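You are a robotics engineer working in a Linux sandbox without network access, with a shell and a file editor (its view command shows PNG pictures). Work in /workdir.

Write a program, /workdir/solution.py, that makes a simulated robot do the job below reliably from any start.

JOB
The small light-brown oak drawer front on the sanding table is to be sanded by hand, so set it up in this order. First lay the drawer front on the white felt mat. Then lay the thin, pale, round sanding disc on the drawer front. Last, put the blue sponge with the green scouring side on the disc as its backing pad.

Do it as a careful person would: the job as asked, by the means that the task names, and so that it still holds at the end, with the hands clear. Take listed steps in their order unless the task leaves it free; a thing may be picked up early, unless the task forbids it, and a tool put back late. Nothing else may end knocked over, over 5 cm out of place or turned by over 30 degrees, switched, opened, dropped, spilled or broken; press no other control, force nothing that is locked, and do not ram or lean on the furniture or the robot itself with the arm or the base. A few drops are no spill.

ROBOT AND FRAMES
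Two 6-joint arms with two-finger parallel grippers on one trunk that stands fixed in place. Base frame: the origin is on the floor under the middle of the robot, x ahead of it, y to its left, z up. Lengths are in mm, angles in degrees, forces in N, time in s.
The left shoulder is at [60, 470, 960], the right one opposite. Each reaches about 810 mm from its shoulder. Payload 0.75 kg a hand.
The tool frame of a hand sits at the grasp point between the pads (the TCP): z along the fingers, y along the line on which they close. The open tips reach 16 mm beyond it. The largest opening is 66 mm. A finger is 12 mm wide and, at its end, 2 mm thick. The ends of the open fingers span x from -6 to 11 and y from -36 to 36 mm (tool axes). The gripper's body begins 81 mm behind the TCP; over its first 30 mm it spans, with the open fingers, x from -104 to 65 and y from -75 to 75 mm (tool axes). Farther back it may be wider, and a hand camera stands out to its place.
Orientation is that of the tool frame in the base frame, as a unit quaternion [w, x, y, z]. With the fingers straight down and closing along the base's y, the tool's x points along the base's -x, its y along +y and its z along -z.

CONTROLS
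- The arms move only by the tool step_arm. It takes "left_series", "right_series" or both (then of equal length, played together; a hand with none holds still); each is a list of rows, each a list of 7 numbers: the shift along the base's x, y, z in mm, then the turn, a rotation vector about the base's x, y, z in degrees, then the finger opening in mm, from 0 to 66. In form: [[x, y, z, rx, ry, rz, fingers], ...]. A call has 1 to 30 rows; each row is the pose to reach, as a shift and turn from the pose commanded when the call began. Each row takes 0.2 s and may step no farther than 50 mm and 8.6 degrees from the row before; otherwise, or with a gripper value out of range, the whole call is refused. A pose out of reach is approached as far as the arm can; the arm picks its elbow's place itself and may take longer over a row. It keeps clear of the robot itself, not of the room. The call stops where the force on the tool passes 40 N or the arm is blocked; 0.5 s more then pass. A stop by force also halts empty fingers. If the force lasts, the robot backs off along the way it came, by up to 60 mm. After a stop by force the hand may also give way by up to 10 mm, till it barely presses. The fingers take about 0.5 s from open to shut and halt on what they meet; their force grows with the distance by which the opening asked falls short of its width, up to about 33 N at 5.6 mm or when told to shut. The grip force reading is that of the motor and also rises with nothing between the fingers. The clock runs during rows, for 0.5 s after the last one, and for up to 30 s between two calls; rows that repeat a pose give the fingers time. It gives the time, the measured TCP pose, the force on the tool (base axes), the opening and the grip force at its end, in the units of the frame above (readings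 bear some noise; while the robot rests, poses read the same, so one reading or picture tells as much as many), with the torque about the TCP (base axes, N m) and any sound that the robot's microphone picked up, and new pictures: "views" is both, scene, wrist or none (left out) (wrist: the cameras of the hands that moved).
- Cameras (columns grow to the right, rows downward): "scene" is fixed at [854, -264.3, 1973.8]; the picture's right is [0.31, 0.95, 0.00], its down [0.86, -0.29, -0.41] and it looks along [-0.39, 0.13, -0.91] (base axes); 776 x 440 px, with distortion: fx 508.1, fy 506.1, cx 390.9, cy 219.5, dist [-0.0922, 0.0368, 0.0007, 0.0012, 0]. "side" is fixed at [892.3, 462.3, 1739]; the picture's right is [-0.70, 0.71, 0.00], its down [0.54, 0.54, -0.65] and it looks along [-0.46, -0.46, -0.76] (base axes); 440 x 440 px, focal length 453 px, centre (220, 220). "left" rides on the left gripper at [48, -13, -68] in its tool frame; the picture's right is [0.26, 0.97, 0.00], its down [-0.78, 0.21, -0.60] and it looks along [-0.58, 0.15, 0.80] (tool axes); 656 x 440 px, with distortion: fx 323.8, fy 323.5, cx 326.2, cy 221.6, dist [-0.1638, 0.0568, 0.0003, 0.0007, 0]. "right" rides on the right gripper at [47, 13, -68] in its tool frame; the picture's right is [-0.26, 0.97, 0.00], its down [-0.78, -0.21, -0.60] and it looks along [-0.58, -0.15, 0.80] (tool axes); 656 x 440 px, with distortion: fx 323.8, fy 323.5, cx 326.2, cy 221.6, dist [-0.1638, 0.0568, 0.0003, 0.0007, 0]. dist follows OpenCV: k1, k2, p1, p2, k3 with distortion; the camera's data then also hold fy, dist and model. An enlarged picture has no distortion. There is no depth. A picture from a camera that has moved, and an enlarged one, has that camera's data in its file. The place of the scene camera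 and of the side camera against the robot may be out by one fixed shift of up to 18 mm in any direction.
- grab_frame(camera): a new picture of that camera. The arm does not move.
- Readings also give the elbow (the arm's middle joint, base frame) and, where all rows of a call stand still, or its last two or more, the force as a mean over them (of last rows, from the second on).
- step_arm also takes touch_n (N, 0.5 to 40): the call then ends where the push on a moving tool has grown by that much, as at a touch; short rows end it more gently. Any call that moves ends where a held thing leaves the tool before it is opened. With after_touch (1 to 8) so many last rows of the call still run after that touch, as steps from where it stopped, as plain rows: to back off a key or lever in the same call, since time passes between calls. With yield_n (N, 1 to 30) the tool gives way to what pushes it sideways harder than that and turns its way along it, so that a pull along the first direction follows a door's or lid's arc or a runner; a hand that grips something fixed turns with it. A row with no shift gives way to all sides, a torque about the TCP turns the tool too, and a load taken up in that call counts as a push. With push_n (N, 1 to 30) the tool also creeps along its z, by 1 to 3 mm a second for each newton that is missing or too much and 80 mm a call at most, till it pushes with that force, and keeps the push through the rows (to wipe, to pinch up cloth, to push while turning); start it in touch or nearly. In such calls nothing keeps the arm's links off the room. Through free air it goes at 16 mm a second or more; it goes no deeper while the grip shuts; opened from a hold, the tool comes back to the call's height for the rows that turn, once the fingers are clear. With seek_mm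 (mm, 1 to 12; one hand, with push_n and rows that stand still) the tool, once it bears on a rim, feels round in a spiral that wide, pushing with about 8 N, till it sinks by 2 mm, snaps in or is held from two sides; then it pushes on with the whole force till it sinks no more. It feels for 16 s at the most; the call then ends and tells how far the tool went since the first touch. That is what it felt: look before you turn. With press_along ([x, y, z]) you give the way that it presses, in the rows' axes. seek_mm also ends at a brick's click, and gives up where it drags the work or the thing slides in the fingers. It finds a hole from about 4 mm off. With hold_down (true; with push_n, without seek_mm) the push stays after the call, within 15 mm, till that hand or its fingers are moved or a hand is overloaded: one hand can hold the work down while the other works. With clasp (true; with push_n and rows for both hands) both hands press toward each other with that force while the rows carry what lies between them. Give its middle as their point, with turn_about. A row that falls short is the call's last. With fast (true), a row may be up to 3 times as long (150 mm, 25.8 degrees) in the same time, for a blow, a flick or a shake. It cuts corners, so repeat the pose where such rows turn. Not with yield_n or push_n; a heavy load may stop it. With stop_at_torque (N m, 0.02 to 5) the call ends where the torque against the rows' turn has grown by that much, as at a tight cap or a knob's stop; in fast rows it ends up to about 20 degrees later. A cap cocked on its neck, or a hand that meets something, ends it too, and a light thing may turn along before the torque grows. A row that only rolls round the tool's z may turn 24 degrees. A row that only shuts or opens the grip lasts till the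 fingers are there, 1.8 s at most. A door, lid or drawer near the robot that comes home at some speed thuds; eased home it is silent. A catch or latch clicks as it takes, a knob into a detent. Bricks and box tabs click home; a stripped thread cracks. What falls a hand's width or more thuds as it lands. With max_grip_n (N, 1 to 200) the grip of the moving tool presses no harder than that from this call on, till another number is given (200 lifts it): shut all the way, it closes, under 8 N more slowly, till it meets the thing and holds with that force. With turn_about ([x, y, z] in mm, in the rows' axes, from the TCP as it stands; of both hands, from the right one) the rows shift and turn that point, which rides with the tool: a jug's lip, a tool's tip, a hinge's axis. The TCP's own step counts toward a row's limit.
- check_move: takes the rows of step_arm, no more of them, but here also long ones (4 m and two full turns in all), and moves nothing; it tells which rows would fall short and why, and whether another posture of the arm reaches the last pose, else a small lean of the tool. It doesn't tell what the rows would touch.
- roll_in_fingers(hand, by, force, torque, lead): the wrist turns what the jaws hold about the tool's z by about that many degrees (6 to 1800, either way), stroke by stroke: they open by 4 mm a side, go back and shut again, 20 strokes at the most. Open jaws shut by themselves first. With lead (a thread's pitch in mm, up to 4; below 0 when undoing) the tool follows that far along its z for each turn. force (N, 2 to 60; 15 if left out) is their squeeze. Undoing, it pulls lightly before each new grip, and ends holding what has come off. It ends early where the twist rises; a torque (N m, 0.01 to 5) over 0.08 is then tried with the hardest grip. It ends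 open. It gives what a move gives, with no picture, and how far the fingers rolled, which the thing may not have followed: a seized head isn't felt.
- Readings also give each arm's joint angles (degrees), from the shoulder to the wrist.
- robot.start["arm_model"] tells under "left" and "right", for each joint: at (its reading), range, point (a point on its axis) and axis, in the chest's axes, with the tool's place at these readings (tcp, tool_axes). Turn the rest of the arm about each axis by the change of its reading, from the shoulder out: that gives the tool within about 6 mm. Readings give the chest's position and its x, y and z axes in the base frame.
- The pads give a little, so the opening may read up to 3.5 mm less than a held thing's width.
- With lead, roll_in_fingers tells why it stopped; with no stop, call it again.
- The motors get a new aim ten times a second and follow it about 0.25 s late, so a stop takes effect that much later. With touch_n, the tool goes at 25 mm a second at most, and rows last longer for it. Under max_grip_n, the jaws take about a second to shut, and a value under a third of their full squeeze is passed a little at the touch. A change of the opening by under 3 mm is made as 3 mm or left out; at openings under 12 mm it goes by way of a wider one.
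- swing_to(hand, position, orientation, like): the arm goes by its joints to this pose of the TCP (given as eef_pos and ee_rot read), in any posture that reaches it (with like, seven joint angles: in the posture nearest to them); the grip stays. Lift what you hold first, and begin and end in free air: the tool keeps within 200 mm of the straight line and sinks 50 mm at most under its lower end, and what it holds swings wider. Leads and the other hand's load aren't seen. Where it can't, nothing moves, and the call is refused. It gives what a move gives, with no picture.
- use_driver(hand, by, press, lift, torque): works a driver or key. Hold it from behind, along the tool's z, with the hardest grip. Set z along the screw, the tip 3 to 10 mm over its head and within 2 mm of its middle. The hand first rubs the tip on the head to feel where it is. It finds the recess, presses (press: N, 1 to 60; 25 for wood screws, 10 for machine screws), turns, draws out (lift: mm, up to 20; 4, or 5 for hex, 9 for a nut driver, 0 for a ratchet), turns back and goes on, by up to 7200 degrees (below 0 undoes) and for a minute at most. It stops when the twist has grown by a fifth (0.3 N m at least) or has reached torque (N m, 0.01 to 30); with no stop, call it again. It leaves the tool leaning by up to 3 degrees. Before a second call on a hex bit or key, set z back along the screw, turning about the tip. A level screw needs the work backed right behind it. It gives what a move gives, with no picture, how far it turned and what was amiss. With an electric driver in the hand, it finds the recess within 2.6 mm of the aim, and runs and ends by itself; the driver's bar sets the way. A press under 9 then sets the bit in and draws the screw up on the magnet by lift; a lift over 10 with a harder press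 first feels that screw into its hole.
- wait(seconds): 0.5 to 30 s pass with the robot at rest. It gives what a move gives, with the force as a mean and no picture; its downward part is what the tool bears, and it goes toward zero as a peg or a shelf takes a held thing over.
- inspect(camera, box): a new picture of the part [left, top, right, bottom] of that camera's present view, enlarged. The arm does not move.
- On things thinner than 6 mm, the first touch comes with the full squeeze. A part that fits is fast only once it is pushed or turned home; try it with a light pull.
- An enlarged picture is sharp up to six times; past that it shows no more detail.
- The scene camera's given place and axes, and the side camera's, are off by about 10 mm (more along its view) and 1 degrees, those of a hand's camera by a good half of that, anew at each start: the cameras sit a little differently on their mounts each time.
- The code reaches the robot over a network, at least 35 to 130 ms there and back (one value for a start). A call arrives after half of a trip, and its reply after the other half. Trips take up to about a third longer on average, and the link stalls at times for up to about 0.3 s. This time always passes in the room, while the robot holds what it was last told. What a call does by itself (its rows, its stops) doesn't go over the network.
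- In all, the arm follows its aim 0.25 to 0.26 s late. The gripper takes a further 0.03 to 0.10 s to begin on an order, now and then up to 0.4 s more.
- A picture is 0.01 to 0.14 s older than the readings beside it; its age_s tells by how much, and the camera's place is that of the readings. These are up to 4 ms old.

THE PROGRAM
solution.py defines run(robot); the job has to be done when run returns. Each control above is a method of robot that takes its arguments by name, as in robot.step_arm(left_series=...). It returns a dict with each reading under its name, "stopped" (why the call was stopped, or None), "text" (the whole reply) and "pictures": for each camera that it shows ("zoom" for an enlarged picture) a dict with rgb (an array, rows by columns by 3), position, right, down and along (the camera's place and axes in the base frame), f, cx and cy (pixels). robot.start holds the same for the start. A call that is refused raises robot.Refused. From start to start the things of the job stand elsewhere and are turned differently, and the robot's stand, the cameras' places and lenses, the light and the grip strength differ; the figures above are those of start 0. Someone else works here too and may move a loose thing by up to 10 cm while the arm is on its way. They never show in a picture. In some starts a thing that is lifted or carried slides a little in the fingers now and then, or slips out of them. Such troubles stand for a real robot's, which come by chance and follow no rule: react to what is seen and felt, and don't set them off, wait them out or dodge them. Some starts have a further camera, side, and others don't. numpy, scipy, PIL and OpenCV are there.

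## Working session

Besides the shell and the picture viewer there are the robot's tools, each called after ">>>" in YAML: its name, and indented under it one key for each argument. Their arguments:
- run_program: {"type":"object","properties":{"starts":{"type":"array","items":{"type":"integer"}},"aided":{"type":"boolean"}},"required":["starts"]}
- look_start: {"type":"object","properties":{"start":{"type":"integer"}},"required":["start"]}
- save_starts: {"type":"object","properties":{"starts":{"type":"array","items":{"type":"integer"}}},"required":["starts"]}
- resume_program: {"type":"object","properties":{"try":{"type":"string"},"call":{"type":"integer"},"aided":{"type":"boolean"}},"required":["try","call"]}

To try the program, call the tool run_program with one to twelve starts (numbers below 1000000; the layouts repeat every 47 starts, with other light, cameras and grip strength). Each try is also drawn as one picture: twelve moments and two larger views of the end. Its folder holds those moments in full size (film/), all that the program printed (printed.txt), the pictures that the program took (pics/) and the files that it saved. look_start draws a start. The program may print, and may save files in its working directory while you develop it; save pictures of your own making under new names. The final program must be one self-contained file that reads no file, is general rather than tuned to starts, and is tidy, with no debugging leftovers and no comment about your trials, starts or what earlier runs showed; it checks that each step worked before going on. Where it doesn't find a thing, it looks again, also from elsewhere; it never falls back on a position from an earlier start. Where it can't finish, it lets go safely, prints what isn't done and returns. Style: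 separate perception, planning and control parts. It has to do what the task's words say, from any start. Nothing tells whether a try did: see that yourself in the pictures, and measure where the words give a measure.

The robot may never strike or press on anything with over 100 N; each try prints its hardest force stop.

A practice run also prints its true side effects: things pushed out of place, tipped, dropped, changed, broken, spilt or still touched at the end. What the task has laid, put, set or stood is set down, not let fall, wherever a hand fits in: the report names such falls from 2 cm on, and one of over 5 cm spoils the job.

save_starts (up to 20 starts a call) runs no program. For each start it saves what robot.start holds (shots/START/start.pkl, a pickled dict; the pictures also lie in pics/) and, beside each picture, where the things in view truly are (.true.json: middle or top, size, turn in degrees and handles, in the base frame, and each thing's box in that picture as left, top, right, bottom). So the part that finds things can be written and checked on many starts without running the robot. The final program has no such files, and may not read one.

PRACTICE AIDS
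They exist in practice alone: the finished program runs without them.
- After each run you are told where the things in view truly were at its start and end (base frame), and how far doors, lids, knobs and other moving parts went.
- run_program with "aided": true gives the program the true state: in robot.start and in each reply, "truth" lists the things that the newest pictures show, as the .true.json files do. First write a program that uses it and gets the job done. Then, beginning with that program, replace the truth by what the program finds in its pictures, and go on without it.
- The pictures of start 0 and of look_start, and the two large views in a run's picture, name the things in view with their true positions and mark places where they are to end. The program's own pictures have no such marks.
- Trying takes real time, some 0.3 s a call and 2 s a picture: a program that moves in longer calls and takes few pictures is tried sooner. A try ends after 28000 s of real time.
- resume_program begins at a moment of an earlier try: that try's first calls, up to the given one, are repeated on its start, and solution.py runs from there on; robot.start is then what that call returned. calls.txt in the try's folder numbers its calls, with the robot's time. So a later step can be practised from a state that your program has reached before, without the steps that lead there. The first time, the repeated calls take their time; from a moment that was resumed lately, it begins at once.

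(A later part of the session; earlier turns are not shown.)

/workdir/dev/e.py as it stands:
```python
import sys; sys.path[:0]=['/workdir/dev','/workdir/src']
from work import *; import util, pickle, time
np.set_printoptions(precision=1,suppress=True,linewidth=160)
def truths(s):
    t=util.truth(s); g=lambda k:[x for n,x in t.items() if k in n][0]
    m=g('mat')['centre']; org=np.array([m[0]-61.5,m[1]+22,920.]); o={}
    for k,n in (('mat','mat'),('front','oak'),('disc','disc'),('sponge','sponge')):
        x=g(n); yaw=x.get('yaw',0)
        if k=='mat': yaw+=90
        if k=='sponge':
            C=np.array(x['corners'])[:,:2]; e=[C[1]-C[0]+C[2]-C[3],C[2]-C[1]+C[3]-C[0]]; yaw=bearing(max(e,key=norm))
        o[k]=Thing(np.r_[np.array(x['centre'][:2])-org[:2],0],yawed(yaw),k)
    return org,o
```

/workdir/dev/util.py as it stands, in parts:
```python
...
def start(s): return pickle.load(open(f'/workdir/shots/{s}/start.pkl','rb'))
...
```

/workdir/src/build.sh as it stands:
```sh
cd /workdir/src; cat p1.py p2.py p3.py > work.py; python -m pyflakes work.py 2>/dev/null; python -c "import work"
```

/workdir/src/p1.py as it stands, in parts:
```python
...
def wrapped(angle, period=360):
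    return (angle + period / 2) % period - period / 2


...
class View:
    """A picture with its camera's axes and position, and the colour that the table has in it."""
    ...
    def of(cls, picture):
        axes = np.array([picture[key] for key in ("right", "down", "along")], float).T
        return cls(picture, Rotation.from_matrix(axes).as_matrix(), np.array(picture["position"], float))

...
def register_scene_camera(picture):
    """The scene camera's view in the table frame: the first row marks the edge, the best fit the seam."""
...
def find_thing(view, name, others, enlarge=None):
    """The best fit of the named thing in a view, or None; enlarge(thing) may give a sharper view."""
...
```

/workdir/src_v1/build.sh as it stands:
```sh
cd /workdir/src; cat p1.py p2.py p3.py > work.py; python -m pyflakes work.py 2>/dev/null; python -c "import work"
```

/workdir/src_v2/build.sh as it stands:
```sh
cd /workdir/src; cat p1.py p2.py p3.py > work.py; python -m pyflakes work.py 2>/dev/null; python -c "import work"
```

```bash
cd /workdir; cat src/p3.py
```

```text
# ======================================================================================
# Control
# ======================================================================================

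# By how many degrees each joint's command leads it, against friction and weight, as its angle falls and rises.
EMPTY_LEADS = np.array([[-0.14, -2.1, -0.8, -0.2, -0.3, -0.12], [0.14, -0.5, 0.15, 0.2, 0.15, 0.12]])

# How large a hand's errors tend to be: joint readings, shoulder's place, camera's place and turn on the hand.
ERROR_SPREADS = np.repeat([1.5, 15, 0.8, 1], [6, 3, 3, 3])

# From where along the table, and in which directions, a hand looks for a missing thing.
SEARCH_POSTS = {"left": ((200, 0), (400, 0), (150, -35)), "right": ((-250, 0), (-100, 0), (-150, 35))}


class Calibration:
    """Where a hand and its camera truly are, fitted to all that camera's looks at the table."""

    def __init__(self, side, mount, table_origin):
        self.side, self.rough_mount, self.table_origin = side, mount, table_origin
        self.forget()

    def forget(self):
        self.mount, self.errors, self.looks = self.rough_mount, np.zeros(len(ERROR_SPREADS)), []

    def arm(self, errors):
        return Arm(self.side, SHOULDERS[self.side] - self.table_origin() + errors[6:9])

    def camera_holder(self, readings, errors):
        hand = self.arm(errors).frame_at(readings + errors[:6])
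        return Frame(hand.point(errors[9:12]), hand.axes @ turn(errors[12:]))

    def expected(self, view, readings):
        """A view with the camera where it should be at these joint readings."""
        holder = self.camera_holder(readings, self.errors)
        return replace(view, axes=holder.axes @ self.mount.axes, position=holder.point(self.mount.place))

    def add(self, view, readings):
        axes = view.axes @ self.mount.axes.T
        self.looks.append((readings, Frame(view.position - axes @ self.mount.place, axes)))

        def misses(errors):
            pairs = [(self.camera_holder(angles, errors), seen) for angles, seen in self.looks[-16:]]
            return np.concatenate([errors / ERROR_SPREADS] + [
                np.r_[(model.place - seen.place) / 0.6, turn_of(seen.axes.T @ model.axes) / 0.2] for model, seen in pairs])

        self.errors = least_squares(misses, self.errors, loss="soft_l1", f_scale=2, x_scale=ERROR_SPREADS, ftol=1e-3).x


class Hand:
    """One arm: moves it against its joints' friction, and keeps track of it with its camera."""

    def __init__(self, robot, side, table_origin):
        self.robot, self.side = robot, side
        self.motors = Arm(side, SHOULDERS[side])
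        self.note(robot.start)
        self.command, self.asked_opening = self.read, WIDE_OPEN
        self.leads = EMPTY_LEADS.copy()
        self.view = View.of(robot.start["pictures"][side])
        mount = Frame(self.read.local(self.view.position), self.read.axes.T @ self.view.axes)
        self.calibration = Calibration(side, mount, table_origin)

    @property
    def arm(self):
        return self.calibration.arm(self.calibration.errors)

    @property
    def joints(self):
        return self.readings + self.calibration.errors[:6]

    @property
    def frame(self):
        return self.arm.frame_at(self.joints)

    @property
    def holding(self):
        return self.opening > 0.4 and self.grip_force > 4

    def note(self, reply):
        w, *xyz = reply[self.side + "_ee_rot"]
        axes = Rotation.from_quat([*xyz, w]).as_matrix()
        self.read = Frame(reply[self.side + "_eef_pos"] + axes @ TIP, axes)
        self.readings = self.motors.posture_near(self.read, np.delete(reply[self.side + "_joint angles"], 2))
        self.opening, self.grip_force = reply[self.side + "_opening"], reply[self.side + "_grasp_force"]

    def command_for(self, joints):
        """The frame to ask of the motors for true joint angles."""
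        return self.motors.frame_at(joints - self.calibration.errors[:6])

    def learn_leads(self, directions, moved):
        """A joint that has moved shows the lead that it needs; one that has stuck needs more than it has."""
        lead = self.motors.posture_near(self.command, self.readings) - self.readings
        for leads, sign in zip(self.leads, (-1, 1)):
            further = lead + 0.5 * np.clip(lead - leads, -0.6, 0.6)
            leads[:] = np.where(directions == sign, np.where(sign * moved < 0.12, further, lead), leads)
            leads[:] = sign * np.maximum(sign * leads, sign * lead)

    def accept(self, reply, command):
        """Take in a move's reply; a setback if the move was stopped, unless by a shift in a grip that still holds."""
        self.note(reply)
        self.command = self.read if reply["stopped"] else command
        if not reply["stopped"]:
            return
        if "left the tool" not in reply["stopped"]:
            raise Setback(f"the {self.side} hand {reply['stopped'].split(';')[0]}")
        self.note(self.robot.wait(seconds=0.5))
        if not self.holding:
            raise Setback(f"the {self.side} hand has lost its hold")

    def send(self, commands, finger_step=WIDE_OPEN):
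        """Play commands as rows, with more rows where a step would be too long."""
        for _ in range(12):
            frames = [self.command]
            for command in commands:
                frames += frames[-1].way_to(command, 44, 8)
            batch, commands = frames[1:31], frames[31:]
            rows = [[*(frame.point(-TIP) - self.command.point(-TIP)), *turn_of(frame.axes @ self.command.axes.T),
                     min(self.asked_opening, self.opening + count * finger_step)]
                    for count, frame in enumerate(batch, 1)]
            reply = self.robot.step_arm(**{self.side + "_series": np.array(rows).tolist()})
            self.accept(reply, batch[-1])
            if reply["stopped"]:
                commands = batch[np.argmin([norm(frame.place - self.read.place) for frame in batch]):] + commands
            if not commands:
                return
        raise Setback(f"the {self.side} hand keeps being stopped")

    def follow(self, frames, step=20, start=None):
        """Go through frames. With start, the hand is taken to bear on something while aimed there."""
        way = [start or self.frame]
        for frame in frames:
            way += way[-1].way_to(frame, step)
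        before = self.joints
        joints = self.arm.posture_near(way[0], before)
        anchor, pushes, commands = joints, np.zeros(6), []
        for frame in way[1:]:
            joints = self.arm.posture_near(frame, joints)
            pushes = np.clip((joints - anchor) / 0.1, -1, 1)
            anchor = joints - 0.1 * pushes
            commands.append(self.command_for(joints + (self.leads[0] * (1 - pushes) + self.leads[1] * (1 + pushes)) / 2))
        self.send(commands)
        if start is None:
            self.learn_leads(np.trunc(pushes), self.joints - before)

    def approach(self, frame, tolerance=3.0, step=20):
        """Go to a frame in free air and make up for what is missing. Gives the distance left."""
        for _ in range(6):
            self.follow([frame], step)
            missed = norm(self.frame.place - frame.place)
            if missed < tolerance and norm(turn_of(self.frame.axes @ frame.axes.T)) < 2:
                break
        return missed

    def reach(self, frame, tolerance=3.0, step=20):
        if self.approach(frame, tolerance, step) > tolerance + 6:
            raise Setback(f"the {self.side} hand doesn't get to its aim")

    def lower(self, height):
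        """Come straight down till the hand, or what it holds, rests."""
        with suppress(Setback):
            self.follow([self.frame.at_height(height)], 4, start=self.frame)

    def sweep(self, start, end, depth):
        """Set the fingertips down, aimed at a depth under the table's top, draw them along it and lift them off."""
        press = -depth * UP
        self.follow([self.arm.above(start, 38)])
        self.reach(start.shifted(10 * UP))
        self.follow([start.shifted(press)], 5, start=self.frame)
        self.follow([end.shifted(press)], 10, start=start.shifted(press))
        self.follow([end.shifted(4 * yawed(bearing(start.place - end.place))[:, 0] + 25 * UP)], 10)

    def set_fingers(self, opening):
        self.asked_opening = opening
        self.send([self.command] * 3)

    def ease_fingers(self, opening, finger_step=WIDE_OPEN):
        """Set the fingers with the arm aimed where it stands, so that it neither presses nor springs away."""
        self.leads, self.asked_opening = EMPTY_LEADS.copy(), opening
        rows = 3 + int(abs(opening - self.opening) / finger_step)
        self.send([self.command_for(self.joints + self.leads.mean(axis=0))] * rows, finger_step)

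    def withdraw(self, opening, frame, finger_step=WIDE_OPEN):
        """Let go and come away to a frame, also if the hand is stopped on the way."""
        for _ in range(3):
            with suppress(Setback):
                self.ease_fingers(opening, finger_step)
                self.follow([frame], 10)
                return

    def travel(self, frame, flipped=False):
        """Rise, then swing to well over a frame."""
        if self.frame.place[2] < TRAVEL_HEIGHT - 15:
            self.follow([self.arm.above(self.frame, TRAVEL_HEIGHT)], 30)
        self.leads = EMPTY_LEADS.copy()
        joints = self.arm.postures(self.arm.above(frame, TRAVEL_HEIGHT))[int(flipped)]
        target = self.command_for(joints + self.leads.mean(axis=0))
        *xyz, w = Rotation.from_matrix(target.axes).as_quat().tolist()
        self.accept(self.robot.swing_to(hand=self.side, position=target.point(-TIP).tolist(), orientation=[w, *xyz],
                                        like=np.insert(joints, 2, 0).tolist()), target)

    def park(self):
        rest = Frame(self.arm.shoulder + [220, 0, 150], leaning(0, 0))
        if norm(self.frame.place - rest.place) > 40:
            self.travel(rest)

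    def take_picture(self):
        self.view = replace(self.view, picture=self.robot.grab_frame(camera=self.side)["pictures"][self.side])

    def find_bearings(self, world):
        """Fit the newest picture to the table, and learn from it if it is sure. Tells whether it was."""
        self.view = self.calibration.expected(self.view, self.readings)
        view = register_hand_camera(self.view, 4 if self.calibration.looks else 15, world.values())
        if view:
            self.calibration.add(view, self.readings)
            self.view = view
        return view is not None

    def look(self, world):
        self.take_picture()
        return self.find_bearings(world)

    def calibrate(self, world, y):
        """Unless that is known, near a place along the table: find the camera on the hand, then the hand over the table."""
        for aside in (0, -70, 70):
            if self.calibration.looks:
                return
            self.travel(Frame(np.array([40, y + aside, TRAVEL_HEIGHT]), leaning(0, 5)))
            self.set_fingers(WIDE_OPEN)
            self.take_picture()
            mount = self.calibration.rough_mount
            view = locate_camera_on_hand(View(self.view.picture, mount.axes, mount.place + TIP), self.opening)
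            if view is not None:
                self.calibration.mount = Frame(view.position - TIP, view.axes)
                self.find_bearings(world)
        if not self.calibration.looks:
            raise Setback(f"the {self.side} hand's camera can't find its bearings")

    def sees_in_place(self, world, name):
        self.look(world)
        seen, _, firmness = fit_outline(self.view, world[name])
        return firmness > 3 and seen.stray_from(world[name]) < 6

    def search(self, world, name):
        """Look for a thing from several places over this hand's half of the table; None if it isn't seen."""
        for y, heading in SEARCH_POSTS[self.side]:
            self.calibrate(world, y)
            self.travel(Frame(np.array([-50, y, 190]), leaning(heading, 0)))
            thing = find_thing(self.view, name, list(world.values())) if self.look(world) else None
            if thing:
                return thing
        return None


class Overhead:
    """The scene camera."""

    def __init__(self, robot):
        self.robot = robot
        self.nominal = View.of(robot.start["pictures"]["scene"])
        self.view = None

    def table_origin(self):
        """Where the table frame lies in the base frame, as well as this camera's place is known."""
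        return self.nominal.position - self.view.position if self.view else ROUGH_ORIGIN

    def refresh(self):
        picture = self.robot.grab_frame(camera="scene")["pictures"]["scene"]
        self.view = replace(self.view, picture=picture) if self.view else register_scene_camera(picture)
        if self.view is None:
            raise Setback("the scene camera doesn't make out the table")

    def enlarge(self, thing):
        limits = np.array(self.view.picture["rgb"].shape[1::-1])
        points, normals = thing.outline()
        pixels = self.view.project(np.vstack([points + 30 * normals + height * UP for height in (0, thing.size[2])]))
        corners = np.clip([pixels.min(axis=0), pixels.max(axis=0)], [[0, 0], [20, 20]], [limits - 20, limits])
        zoom = View.of(self.robot.inspect(camera="scene", box=corners.astype(int).ravel().tolist())["pictures"]["zoom"])
        return replace(self.view, picture=zoom.picture, axes=self.view.axes @ self.nominal.axes.T @ zoom.axes)

    def confirm(self, expected, wide=False):
        """Where a thing is that should be near a place, even if partly hidden; None if it isn't seen there."""
        view = self.enlarge(expected)
        starts = [expected] + (slid_guesses(expected) if wide else [])
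        thing, share, firmness = max((fit_outline(view, start) for start in starts), key=lambda fit: fit[1])
        return thing if share > 0.35 and firmness > 3 else None

    def find(self, name, others):
        return find_thing(self.view, name, others, self.enlarge)


# ======================================================================================
# The job
# ======================================================================================

STEPS = ("the drawer front on the mat", "the disc on the drawer front", "the sponge on the disc")
MOST_ROUNDS, MOST_SETBACKS = 24, 10


class Job:
    def __init__(self, robot):
        self.robot = robot
        self.overhead = Overhead(robot)
        self.left, self.right = (Hand(robot, side, self.overhead.table_origin) for side in ("left", "right"))
        self.world = {}
        self.disc_slack = 20

    # ---- seeing ----

    def survey(self):
        """The things that the scene camera shows."""
        self.overhead.refresh()
        found = {}
        for name in ("front", "mat", "disc", "sponge"):
            thing = self.overhead.find(name, list(found.values())) or self.recall(name, found.get("front"))
            if thing:
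                found[name] = thing
            if thing and name == "mat" and "front" in found and thing.gap(found["front"].place) < 0:
                raised = at_rest(found["front"], [thing])
                found["front"] = self.overhead.confirm(raised) or raised
        return found

    def recall(self, name, front):
        """A thing that shows only in part, near where it was last seen. A mat under the front doesn't show at all."""
        last = self.world.get(name)
        if last is None or (name == "mat" and front and front.gap(last.place) < 0):
            return last
        return self.overhead.confirm(last, wide=True)

    def search(self, name, found):
        for hand in (self.right, self.left) if name in ("mat", "front") else (self.left, self.right):
            thing = hand.search(found, name)
            hand.park()
            if thing:
                return thing
        raise Setback(f"can't find the {name}")

    def look_over_table(self):
        """Find all things: from above with the arms out of the way, a second time, then with the hands' cameras."""
        self.left.park()
        self.right.park()
        found = self.survey()
        if len(found) < len(STACK):
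            found = self.survey()
        for name in STACK:
            if name not in found:
                found[name] = self.search(name, found)
        self.world = found

    def check_in_place(self, hand, name, tolerance=5):
        seen = self.overhead.confirm(self.world[name])
        if not (seen and seen.stray_from(self.world[name]) < tolerance or hand.sees_in_place(self.world, name)):
            raise Setback(f"the {name} isn't where it was")

    def sight_held(self, hand, thing, grip):
        """Where a thing is that the hand took with a grip; it may have slid in the fingers since."""
        expected = thing.carried(grip, hand.frame)
        return self.overhead.confirm(expected, wide=True) or expected

    def watch(self, name, held):
        """Keep track of the thing on which the held one is to go. Gives how far it has moved."""
        known = self.world[name]
        thing = self.overhead.confirm(known)
        if thing is None:
            self.overhead.refresh()
            thing = self.overhead.find(name, others_than(self.world, name, held.name) + [held]) or known
        if norm(thing.place - known.place) > 6:
            self.world[name] = thing
        return self.world[name].place - known.place

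    # ---- moves that the steps share ----

    def close_in(self, hand, name, aim, height):
        """Come down over the frame that aim gives for a thing, and make sure that the thing is still there."""
        hand.travel(lookout(aim, self.world[name]))
        hand.look(self.world)
        hand.reach(hand.arm.above(aim, height), 5)
        hand.look(self.world)
        self.check_in_place(hand, name)

    def take_by_faces(self, hand, name, grip, bite, opening, aside):
        """Put a finger on each face of a thing that overhangs the table's edge, after a look from aside."""
        outside, beside = stand_off(grip, bite), grip.shifted(aside)
        hand.set_fingers(opening)
        hand.travel(beside, flipped=True)
        sure = hand.look(self.world)
        hand.reach(beside.at_height(85), 6)
        if not (hand.look(self.world) or sure):
            raise Setback(f"the {hand.side} hand's camera doesn't see the table")
        hand.follow([outside.at_height(85)])
        hand.reach(outside)
        self.check_in_place(hand, name)
        hand.reach(grip, 2.5, 12)
        hand.set_fingers(0)

    # ---- the drawer front ----

    def lay_front(self):
        self.right.calibrate(self.world, self.world["front"].place[1])
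        bite = front_bite(self.right.arm, self.world)
        if bite:
            self.carry_front(bite)
        else:
            self.drag_front()

    def drag_front(self):
        hand, front = self.right, self.world["front"]
        pinch, stages = plan_front_drag(hand.arm, self.world)
        hand.set_fingers(42)
        self.close_in(hand, "front", pinch, front.top + 45)
        hand.reach(pinch.shifted(12 * UP))
        try:
            hand.lower(pinch.place[2] - 2)
            hand.ease_fingers(0)
            if abs(hand.opening - RIM_WIDTH) > 5:
                raise Setback("the fingers missed the drawer front's rim")
            self.check_in_place(hand, "front", 12)
            hand.follow([pinch.carried(stages[0], stage).shifted(2 * UP) for stage in stages[1:]], 10, start=pinch)
        finally:
            hand.withdraw(42, hand.frame.shifted(40 * UP))

    def carry_front(self, bite):
        hand, front = self.right, facing_inward(self.world["front"])
        grip = front_grip(front, bite)
        lift = (CARRY_GAP + 4) * UP
        try:
            self.take_by_faces(hand, "front", grip.shifted(-2 * UP), bite, 48, [50, -165, 0])
            if not 12 < hand.opening < 19.3:
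                raise Setback("the fingers haven't got the drawer front alone")
            self.check_in_place(hand, "front", 12)
            hand.approach(grip.carried(front, front.at_height(front_goal(self.world).place[2])).shifted(lift), 4, 6)
            for _ in range(12):
                self.watch("mat", front.carried(grip, hand.frame))
                way = hand.frame.way_to(plan_front_carry(hand.arm, self.world, front, grip).shifted(lift), 70, 20)
                hand.follow(way[:1], 18)
                if len(way) == 1:
                    break
            for _ in range(3):
                front, grip = self.sight_held(hand, front, grip), hand.frame
                hover = plan_front_carry(hand.arm, self.world, front, grip).shifted(lift)
                hand.approach(hover, 4, 10)
                if norm(hover.place - grip.place) < 10:
                    break
        finally:
            if hand.holding:
                held = front.carried(grip, hand.frame)
                hand.lower(hand.frame.place[2] + (at_rest(held, [self.world["mat"]]).place - held.place)[2] - 3)
            hand.withdraw(48, stand_off(hand.frame, bite + 8))

    # ---- the disc ----

    def lay_disc(self):
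        disc, front = self.world["disc"], facing_inward(self.world["front"])
        askew = disc.gap_to(front) < -6
        hand = self.right if askew and front.local(disc.place)[1] < 0 else self.left
        hand.calibrate(self.world, disc.place[1])
        if askew:
            self.push_disc(hand)
        elif can_take_by_faces(hand.arm, disc_grip(disc), DISC_BITE, others_than(self.world, "disc")):
            self.carry_disc()
        else:
            self.rake_disc()

    def rake_disc(self):
        hand = self.left
        (start, end), strokes = plan_disc_rake(hand.arm, self.world)
        hand.set_fingers(RAKE_OPENING)
        self.close_in(hand, "disc", lookout(start, self.world["disc"]), 60)
        for _ in range(strokes):
            hand.sweep(start, end, 7)

    def push_disc(self, hand):
        self.disc_slack = min(self.disc_slack + 10, 55)     # what pushes don't mend is put up with
        start, end = plan_disc_push(hand.arm, self.world)
        self.close_in(hand, "disc", start, 75)
        hand.set_fingers(0)
        hand.sweep(start, end, 2)

    def carry_disc(self):
        hand, disc = self.left, self.world["disc"]
        grip = disc_grip(disc)
        frames, goal = plan_disc_carry(hand.arm, self.world, grip)
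        try:
            self.take_by_faces(hand, "disc", grip, DISC_BITE, 30, [0, 40, 0])
            if not 0.4 < hand.opening < 5:
                raise Setback("the fingers missed the disc")
            hand.approach(frames[0], 4, 10)
            hand.follow(frames[1:], 20)
            hand.approach(frames[2])
            seen = self.sight_held(hand, disc, grip)
            goal = goal + self.watch("front", seen)
            ahead = ahead_of(hand.frame)
            target = hand.frame.shifted(goal - seen.place + 6 * ahead).at_height(frames[2].place[2])
            hand.approach(target, 2.5)
            hand.lower(target.place[2] - CARRY_GAP)
            hand.ease_fingers(16)
            lowered = disc_release(target, self.world["front"])
            hand.follow([lowered, lowered.shifted(-32 * ahead)], 5)
        finally:
            hand.withdraw(30, stand_off(hand.frame, DISC_BITE))

    # ---- the sponge ----

    def put_sponge(self):
        hand, sponge = self.left, self.world["sponge"]
        hand.calibrate(self.world, sponge.place[1])
        corner, lean, setting = plan_sponge_grips(hand.arm, self.world)
        grip = corner_grip(sponge, corner, lean)
        hand.set_fingers(WIDE_OPEN)
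        self.close_in(hand, "sponge", grip, sponge.top + 30)
        hand.reach(grip.at_height(sponge.top + 10))
        try:
            hand.reach(grip, 3, 7)
            hand.set_fingers(12)
            if not hand.holding:
                raise Setback("the fingers missed the sponge")
            *low, high, hover = plan_sponge_way(self.world, grip, setting)
            for frame in low:
                hand.approach(frame, 6, 18)
            self.check_in_place(hand, "disc")
            for frame in (high, hover):
                hand.approach(frame, 5, 18)
            slid = self.sight_held(hand, sponge, grip).place - sponge.carried(grip, hand.frame).place
            hand.approach(hover.shifted(-slid * (norm(slid) > 16)))
        finally:
            if hand.holding:
                rest = at_rest(sponge.carried(grip, hand.frame), self.world.values())
                hand.lower(rest.place[2] + (grip.place - sponge.place)[2] - 1)
            hand.withdraw(WIDE_OPEN, hand.frame.shifted(45 * UP - 12 * ahead_of(hand.frame)), 4)

    # ---- the whole ----

    def work(self):
        """Look, work on the first step that doesn't hold, and look again. Gives how many steps hold."""
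        steps = (self.lay_front, self.lay_disc, self.put_sponge)
        done = setbacks = 0
        for rounds_left in reversed(range(MOST_ROUNDS)):
            try:
                self.look_over_table()
                done = steps_done(self.world, self.disc_slack)
                if done == len(steps) or rounds_left == 0 or setbacks >= MOST_SETBACKS:
                    break
                steps[done]()
            except (Setback, self.robot.Refused) as setback:
                print("Setback:", setback)
                setbacks += 1
                if setbacks > MOST_SETBACKS:
                    break
                for hand in (self.left, self.right):
                    hand.calibration.forget()
        return done


def run(robot):
    done = Job(robot).work()
    print("Done." if done == len(STEPS) else "Not done: " + "; ".join(STEPS[done:]) + ".")
```

```bash
cd /workdir; sh src/build.sh; ls shots | tr '\n' ' '; cat > dev/chk.py <<'EOF'
from e import *
import sys
from multiprocessing import Pool
def one(s):
    st=util.start(s); org,T=truths(s)
    v=register_scene_camera(st['pictures']['scene'])
    if v is None: return f'{s} NO TABLE'
    o=View.of(st['pictures']['scene']).position-v.position
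    out=f'{s} L{s%47} org err {o-org} '
    found={}
    for n in ('front','mat','disc','sponge'):
        t=find_thing(v,n,list(found.values()))
        if t is None: out+=f'| {n} NONE '; continue
        found[n]=t
        e=(t.place-T[n].place)[:2]
        out+=f'| {n} {e} '+('' if n=='disc' else f'{wrapped(t.yaw-T[n].yaw,180):.0f} ')
    return out
if __name__=='__main__':
    with Pool(6) as p:
        for r in p.imap(one,list(range(470,504))+list(range(940,966))): print(r)
EOF
cd dev; nproc; time python chk.py
```

```text
0 1 10 11 12 13 14 15 16 17 18 19 2 20 21 22 23 24 25 26 27 28 29 3 30 31 32 33 4 470 471 472 473 474 475 476 477 478 479 480 481 482 483 484 485 486 487 488 489 490 491 492 493 494 495 496 497 498 499 5 500 501 502 503 6 7 8 9 940 941 942 943 944 945 946 947 948 949 950 951 952 953 954 955 956 957 958 959 960 961 962 963 964 965 2
470 L0 org err [-20.   -7.3  14.5] | front [0.4 0. ] 0 | mat [-1.4 -0.2] 0 | disc [-1.  -0.1] | sponge [0.3 1.6] 0 
471 L1 org err [13.4 -3.3  2.6] | front [-1.4 -0.4] 1 | mat [-1.6  0.2] 0 | disc [-1.   0.1] | sponge [-1.3  0.3] 0 
472 L2 org err [ 8.3 12.9  3.7] | front [-2.5 -0.3] -0 | mat [-1.4 -0.1] 0 | disc [-1.6  0.6] | sponge [-1.   1.9] 0 
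473 L3 org err [-6.5 -3.   7.1] | front [-5.2 -0.2] -0 | mat [-1.1 -0.4] 0 | disc [-0.9  0.7] | sponge [-1.5  2.4] 0 
474 L4 org err [  8.6 -17.4  20.1] | front [-0.3 -0.2] 0 | mat [-0.4 -0.1] -0 | disc [-0.9  0.8] | sponge [-1.2  1.4] 0 
475 L5 org err [-6.  1.  2.] | front [-0.7 -0.6] 0 | mat [-2.1  0. ] 0 | disc [-0.8  0.5] | sponge [-2.2  1.6] 2 
476 L6 org err [-10.1 -14.4  14.2] | front [-0.8 -0.3] 0 | mat [-1.8  0.1] 0 | disc [-0.8  0.6] | sponge [-1.4  2.4] -2 
477 L7 org err [ 12.5 -19.6  10.9] | front [-2.6 -0.1] -0 | mat [-1.2 -0.3] 0 | disc [0.1 0.5] | sponge [-0.8  1.5] 0 
478 L8 org err [ 4.6 -4.6  8.5] | front [-1.1 -0.1] 0 | mat [-1.7 -0.1] -0 | disc [-0.3 -0.2] | sponge [-1.2  1.7] -1 
479 L9 org err [ 9.6 12.1  5.7] | front [-1.3 -0. ] -0 | mat [-1.6 -0. ] 0 | disc [-1.3  0.2] | sponge [-0.3  2.3] 2 
480 L10 org err [-14.6  -1.2 -15.5] | front [-0.7 -0.7] -0 | mat [-1.7 -0. ] -0 | disc [-1.4 -0.4] | sponge [-0.6  0.8] 1 
481 L11 org err [ 3.7 -5.2 -7. ] | front [-1.3  0.4] 0 | mat [-1.8  0. ] 0 | disc [-2.8  2.3] | sponge [-0.   0.2] 0 
482 L12 org err [12.1 10.4 -2.6] | front [-2.4  0.3] 0 | mat [-1.6 -0.4] 0 | disc [-0.4  0.8] | sponge [-1.   1.7] 0 
483 L13 org err [-18.2 -14.6  -6.4] | front [-5.6 -0.5] 0 | mat [-1.6 -0.1] 0 | disc [-1.1  0.7] | sponge [-0.1  1. ] -0 
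484 L14 org err [-10.8 -22.2  24.9] | front [-4.5 25.5] -0 | mat [-1.6 25.6] 0 | disc [-0.5 25.8] | sponge [-0.9 27.3] -2 
485 L15 org err [ -8.5 -10.5  20. ] | front [-4.7 -0.5] -0 | mat [-1.4  0. ] 0 | disc [-1.5  0.8] | sponge [-0.7  0.5] -0 
486 L16 org err [ 4.5 13.7 -3.6] | front [-1.2 -0.2] -0 | mat [-1.7 -0. ] 0 | disc [-0.3  1. ] | sponge [-1.1  2.3] 0 
487 L17 org err [-17.6 -31.  -13.4] | front [-1.1 25.7] -1 | mat [-2.1 25.4] 0 | disc [-1.7 25.9] | sponge [-0.5 28.2] 0 
488 L18 org err [-4.4 10.7  4. ] | front [-0.8 -0.4] -0 | mat [-1.2 -0.1] 0 | disc [-0.8  0.3] | sponge [-0.7  2. ] 0 
489 L19 org err [-0.9 10.7  3. ] | front [-5.3  2.4] -0 | mat [-1.9 -0.3] 0 | disc [-0.5  0.1] | sponge [-2.9  4.3] -1 
490 L20 org err [18.1 -5.8 -4.2] | front [-0.8 -0.1] -0 | mat [-1.9 -0.2] 0 | disc [-0.2  0.2] | sponge [-0.3  1.7] -0 
491 L21 org err [ 9.  -4.6 13.2] | front [-3.1 -0.5] 0 | mat [-1.6 -0.1] 0 | disc [-0.7  0.3] | sponge [-1.9 -0.1] 0 
492 L22 org err [ -7.3  -8.8 -37.6] | front [-1.3 -0.6] 0 | mat [-1.9 -0.1] 0 | disc [-0.9  0. ] | sponge [-2.8  3.4] 1 
493 L23 org err [ 9.7 -3.7 -8.7] | front [-1.7  0.4] 0 | mat [-1.5 -0. ] -0 | disc [-1.1  1.1] | sponge [-0.9  1.7] 0 
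494 L24 org err [-17.  -11.9 -11. ] | front [-4.6 -3.1] 0 | mat [-1.4 -0. ] 0 | disc [-0.8  0.5] | sponge [-2.   0.8] 0 
495 L25 org err [ 2.  -7.6 -1.2] | front [-5.5 -1.4] 0 | mat [-0.7 -0. ] 0 | disc [-0.8  0.3] | sponge [-1.1  0.9] 1 
496 L26 org err [0.8 3.4 6.6] | front [-0.7  0.9] -0 | mat [-1.4  0.1] -0 | disc [-0.9  1.1] | sponge [-1.9  2.2] 4 
497 L27 org err [-12.3   1.3  14.1] | front [-5.   1.6] 0 | mat [-1.4  0.2] -0 | disc [-1.4  1.4] | sponge [-1.3  5.2] -0 
498 L28 org err [ 0.5 -1.2 -0.9] | front [-4.  -0.6] 0 | mat [-1.2 -0.1] 0 | disc [-0.9  1. ] | sponge [-0.6  2.9] 0 
499 L29 org err [  1.6   6.7 -16.4] | front [-1.9 -0.4] -0 | mat [-1.4  0.5] -0 | disc [-0.2  0.5] | sponge [-1.6 -0.6] 0 
500 L30 org err [14.3  7.9 -0.4] | front [-1.8 -0.5] 0 | mat [-1.8 -0.2] 0 | disc [-0.9  1. ] | sponge [-0.2  1.4] 1 
501 L31 org err [-13.2  15.3  -6.1] | front [-5.1  0.9] 0 | mat [-1.4 -0.1] 0 | disc [-1.9 -0.1] | sponge [-0.3  2.7] -3 
502 L32 org err [ 16.3   6.7 -13. ] | front [-5.6 -1.1] -0 | mat [-1.3 -0. ] 0 | disc [-0.7 -0.3] | sponge [-1.   4.5] -1 
503 L33 org err [ -2.5 -24.5  -3.2] | front [-5.6 -0.9] 0 | mat [-1.5 -0.1] 0 | disc [-2.   0.1] | sponge [-1.3  0.9] 1 
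940 L0 org err [  0.2 -16.6  24.7] | front [-0.  25.5] 0 | mat [-0.3 25.5] 0 | disc [-0.6 25.4] | sponge [-1.8 27.5] 0 
941 L1 org err [ -0.  -10.4   2. ] | front [-0.4  0.3] -0 | mat [-1.7  0.2] 0 | disc [-1.5  0.7] | sponge [-1.8  0.9] -0 
942 L2 org err [ 1.5 -7.1 19.8] | front [-1.1 -0.9] -0 | mat [-1.3  0.1] 0 | disc [-1.1  0.2] | sponge [-4.   1.1] 0 
943 L3 org err [-1.5 17.7  3.8] | front [-5.   0.6] -0 | mat [-1.5 -0. ] 0 | disc [-1.   1.4] | sponge [-1.4  2.3] -0 
944 L4 org err [23.5 -9.7 22.3] | front [-4.8 -0.8] 0 | mat [-1.3 -0.3] 0 | disc [-1.2 -0.4] | sponge [0.2 4.1] -1 
945 L5 org err [ 0.4 19.8 -1.9] | front [-2.   0.5] 0 | mat [-1.6 -0.2] 0 | disc [-0.3 -0.2] | sponge [1.3 2.5] -0 
946 L6 org err [11.1  8.   0.4] | front [-1.9 -0. ] 0 | mat [-2.3 -0.1] 0 | disc [-0.8  0.9] | sponge [-2.9  2.3] -1 
947 L7 org err [ 12.1 -11.4  -6.1] | front [-0.8  0.1] -0 | mat [-1.6 -0.1] 0 | disc [-0.9  0.4] | sponge [-2.5  4. ] -1 
948 L8 org err [-14.4 -10.3  -5.6] | front [-0.6  0.3] 0 | mat [-1.6 -0.3] -0 | disc [-0.4  0.5] | sponge [-1.4  1.9] -1 
949 L9 org err [ -1.4  -7.3 -10.9] | front [0. 0.] -0 | mat [-2. -0.] 0 | disc [-1.2  0.5] | sponge [-1.3  2.6] -0 
950 L10 org err [12.1  0.4  4.6] | front [-1.5 -1. ] -0 | mat [-1.7  0. ] 0 | disc [-1.2  0.8] | sponge [-1.   1.1] 1 
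951 L11 org err [15.5 -2.  -3.5] | front [-5.5  2.2] 0 | mat [-1.2  0.1] 0 | disc [-0.9  0.2] | sponge [-0.5  5. ] 0 
952 L12 org err [-2.6 -4.6  5.3] | front [-2.4  0.1] -0 | mat [-1.5 -0.3] 0 | disc [-1.1  1. ] | sponge [-1.1  1.9] -1 
953 L13 org err [-11.   -0.6  -5.6] | front [-5.7 -0.5] -0 | mat [-1.9 -0.1] 0 | disc [-0.7 -0.1] | sponge [-1.   3.9] -1 
954 L14 org err [-7.8 -2.4 -1.3] | front [-3.8  0.5] -1 | mat [-1.4 -0.1] 0 | disc [-1.7 -0.7] | sponge [-0.9  4.1] 0 
955 L15 org err [-6.6 10.   7.6] | front [-5.6 -0.9] -0 | mat [-1.2 -0. ] 0 | disc [-1.5  1.5] | sponge [-1.1  0.4] 0 
956 L16 org err [ -2.4 -18.   13.1] | front [-0.9 -0.1] -0 | mat [-1.  -0.1] 0 | disc [-1.1  0.2] | sponge [-3.4  2.5] 0 
957 L17 org err [ 7.1 13.9 -8.5] | front [-0.1  0.6] 0 | mat [-1.9 -0.2] 0 | disc [-1.5 -0.2] | sponge [-0.7  0.8] -0 
958 L18 org err [13.9 -1.9 15.5] | front [ 0.6 -0.8] -0 | mat [-1.5 -0.2] 0 | disc [-0.3 -0.1] | sponge [-0.6  0.5] -0 
959 L19 org err [-4.9 14.3 -8.5] | front [-6.2  3. ] 0 | mat [-1.3 -0.1] 0 | disc [-2.6 -0.2] | sponge [-5.1  3.3] -1 
960 L20 org err [  0.2 -15.1   3.6] | front [ 0.3 -0.3] -1 | mat [-1.6 -0.4] 0 | disc [-1.4  0.5] | sponge [-0.   0.1] -1 
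961 L21 org err [19.6 -2.8 -2.6] | front [-0.4 -0.4] -0 | mat [-1.3 -0.1] 0 | disc [-2.1  0.3] | sponge [-0.9  4.5] -3 
962 L22 org err [ -9.7 -15.6  10.6] | front [-1.2 25.6] -0 | mat [-1.8 25.2] 0 | disc [-0.6 25.8] | sponge [-2.7 29.1] 0 
963 L23 org err [  0.9 -20.1  10.5] | front [-0.8  0.2] 0 | mat [-0.7  0. ] -0 | disc [-2.  -0.2] | sponge [0.1 3.4] -2 
964 L24 org err [ 4.9 -0.  -9. ] | front [-4.3 -2.4] 0 | mat [-2.1 -0.1] 0 | disc [-0.7  0.7] | sponge [-2.2  1.1] 0 
965 L25 org err [  0.7 -44.3   9. ] | front [-5.3 25.5] -0 | mat [-2.3 25.5] 0 | disc [-0.8 25.9] | sponge [-2.8 27.3] 1 
real	0m29.537s
user	0m54.993s
sys	0m2.692s
```

```bash
cd /workdir; cp dev/faults.json dev/faults_old.json; echo '{}' > dev/faults.json; cat dev/summ.py; cat solution.py
```

```text
import sys,glob,pickle,numpy as np,re
sys.path.insert(0,'/workdir/src')
np.set_printoptions(precision=0,suppress=True)
def key(t):
    for k,n in (('front','oak'),('mat','mat'),('disc','disc'),('sponge','sponge')):
        if n in t['name']: return k
for d in sorted(glob.glob(f'/workdir/runs/{sys.argv[1]}_start*'),key=lambda d:int(d.split('start')[1])):
    L=pickle.load(open(d+'/log.pkl','rb')); txt=open(d+'/dbg.txt').read()
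    steps=[(int(n),s) for s,n in re.findall(r'STEP (\w+) #(\d+)',txt)]
    last={}; ev=[]
    for n,k,kw,r in L['calls']:
        if k=='step_arm' and n==0: pass
        step=([s for m,s in steps if m<n] or ['-'])[-1]
        if r.get('stopped'): ev.append(f'#{n} STOP {r["stopped"][:50]}')
        if r.get('sound') or 'thud' in r.get('text',''): ev.append(f'#{n} SOUND')
        for t in r.get('truth') or []:
            q=key(t)
            if not q: continue
            c=np.array(t['centre'],float)
            if q in last:
                mv=c-last[q]
                held=min(r.get('left_opening',99),r.get('right_opening',99))
                if np.linalg.norm(mv[:2])>4 and (q not in step or (k=='swing_to') ): ev.append(f'#{n} {step} {q} moved {mv}')
            last[q]=c
    o=L['org']
    f=lambda a,b:(last[a]-last[b])[:2] if a in last and b in last else None
    print(d.split('/')[-1],' '.join(s for _,s in steps),'| f-m',f('front','mat'),'d-f',f('disc','front'),'s-d',f('sponge','disc'),'z',np.array([last[k][2]-920 for k in('front','disc','sponge') if k in last]))
    F=re.findall(r'FAULTS (\[.*)',txt)
    if F: print('   faults',F[0])
    for e in ev[:8]: print('     ',e)
    for p in re.findall(r'PRINT (.*)',txt)[:6]:
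        if 'Done.' not in p: print('     ',p[:100])
import sys; sys.path.insert(0,'/workdir/dev')
from harness import run
```

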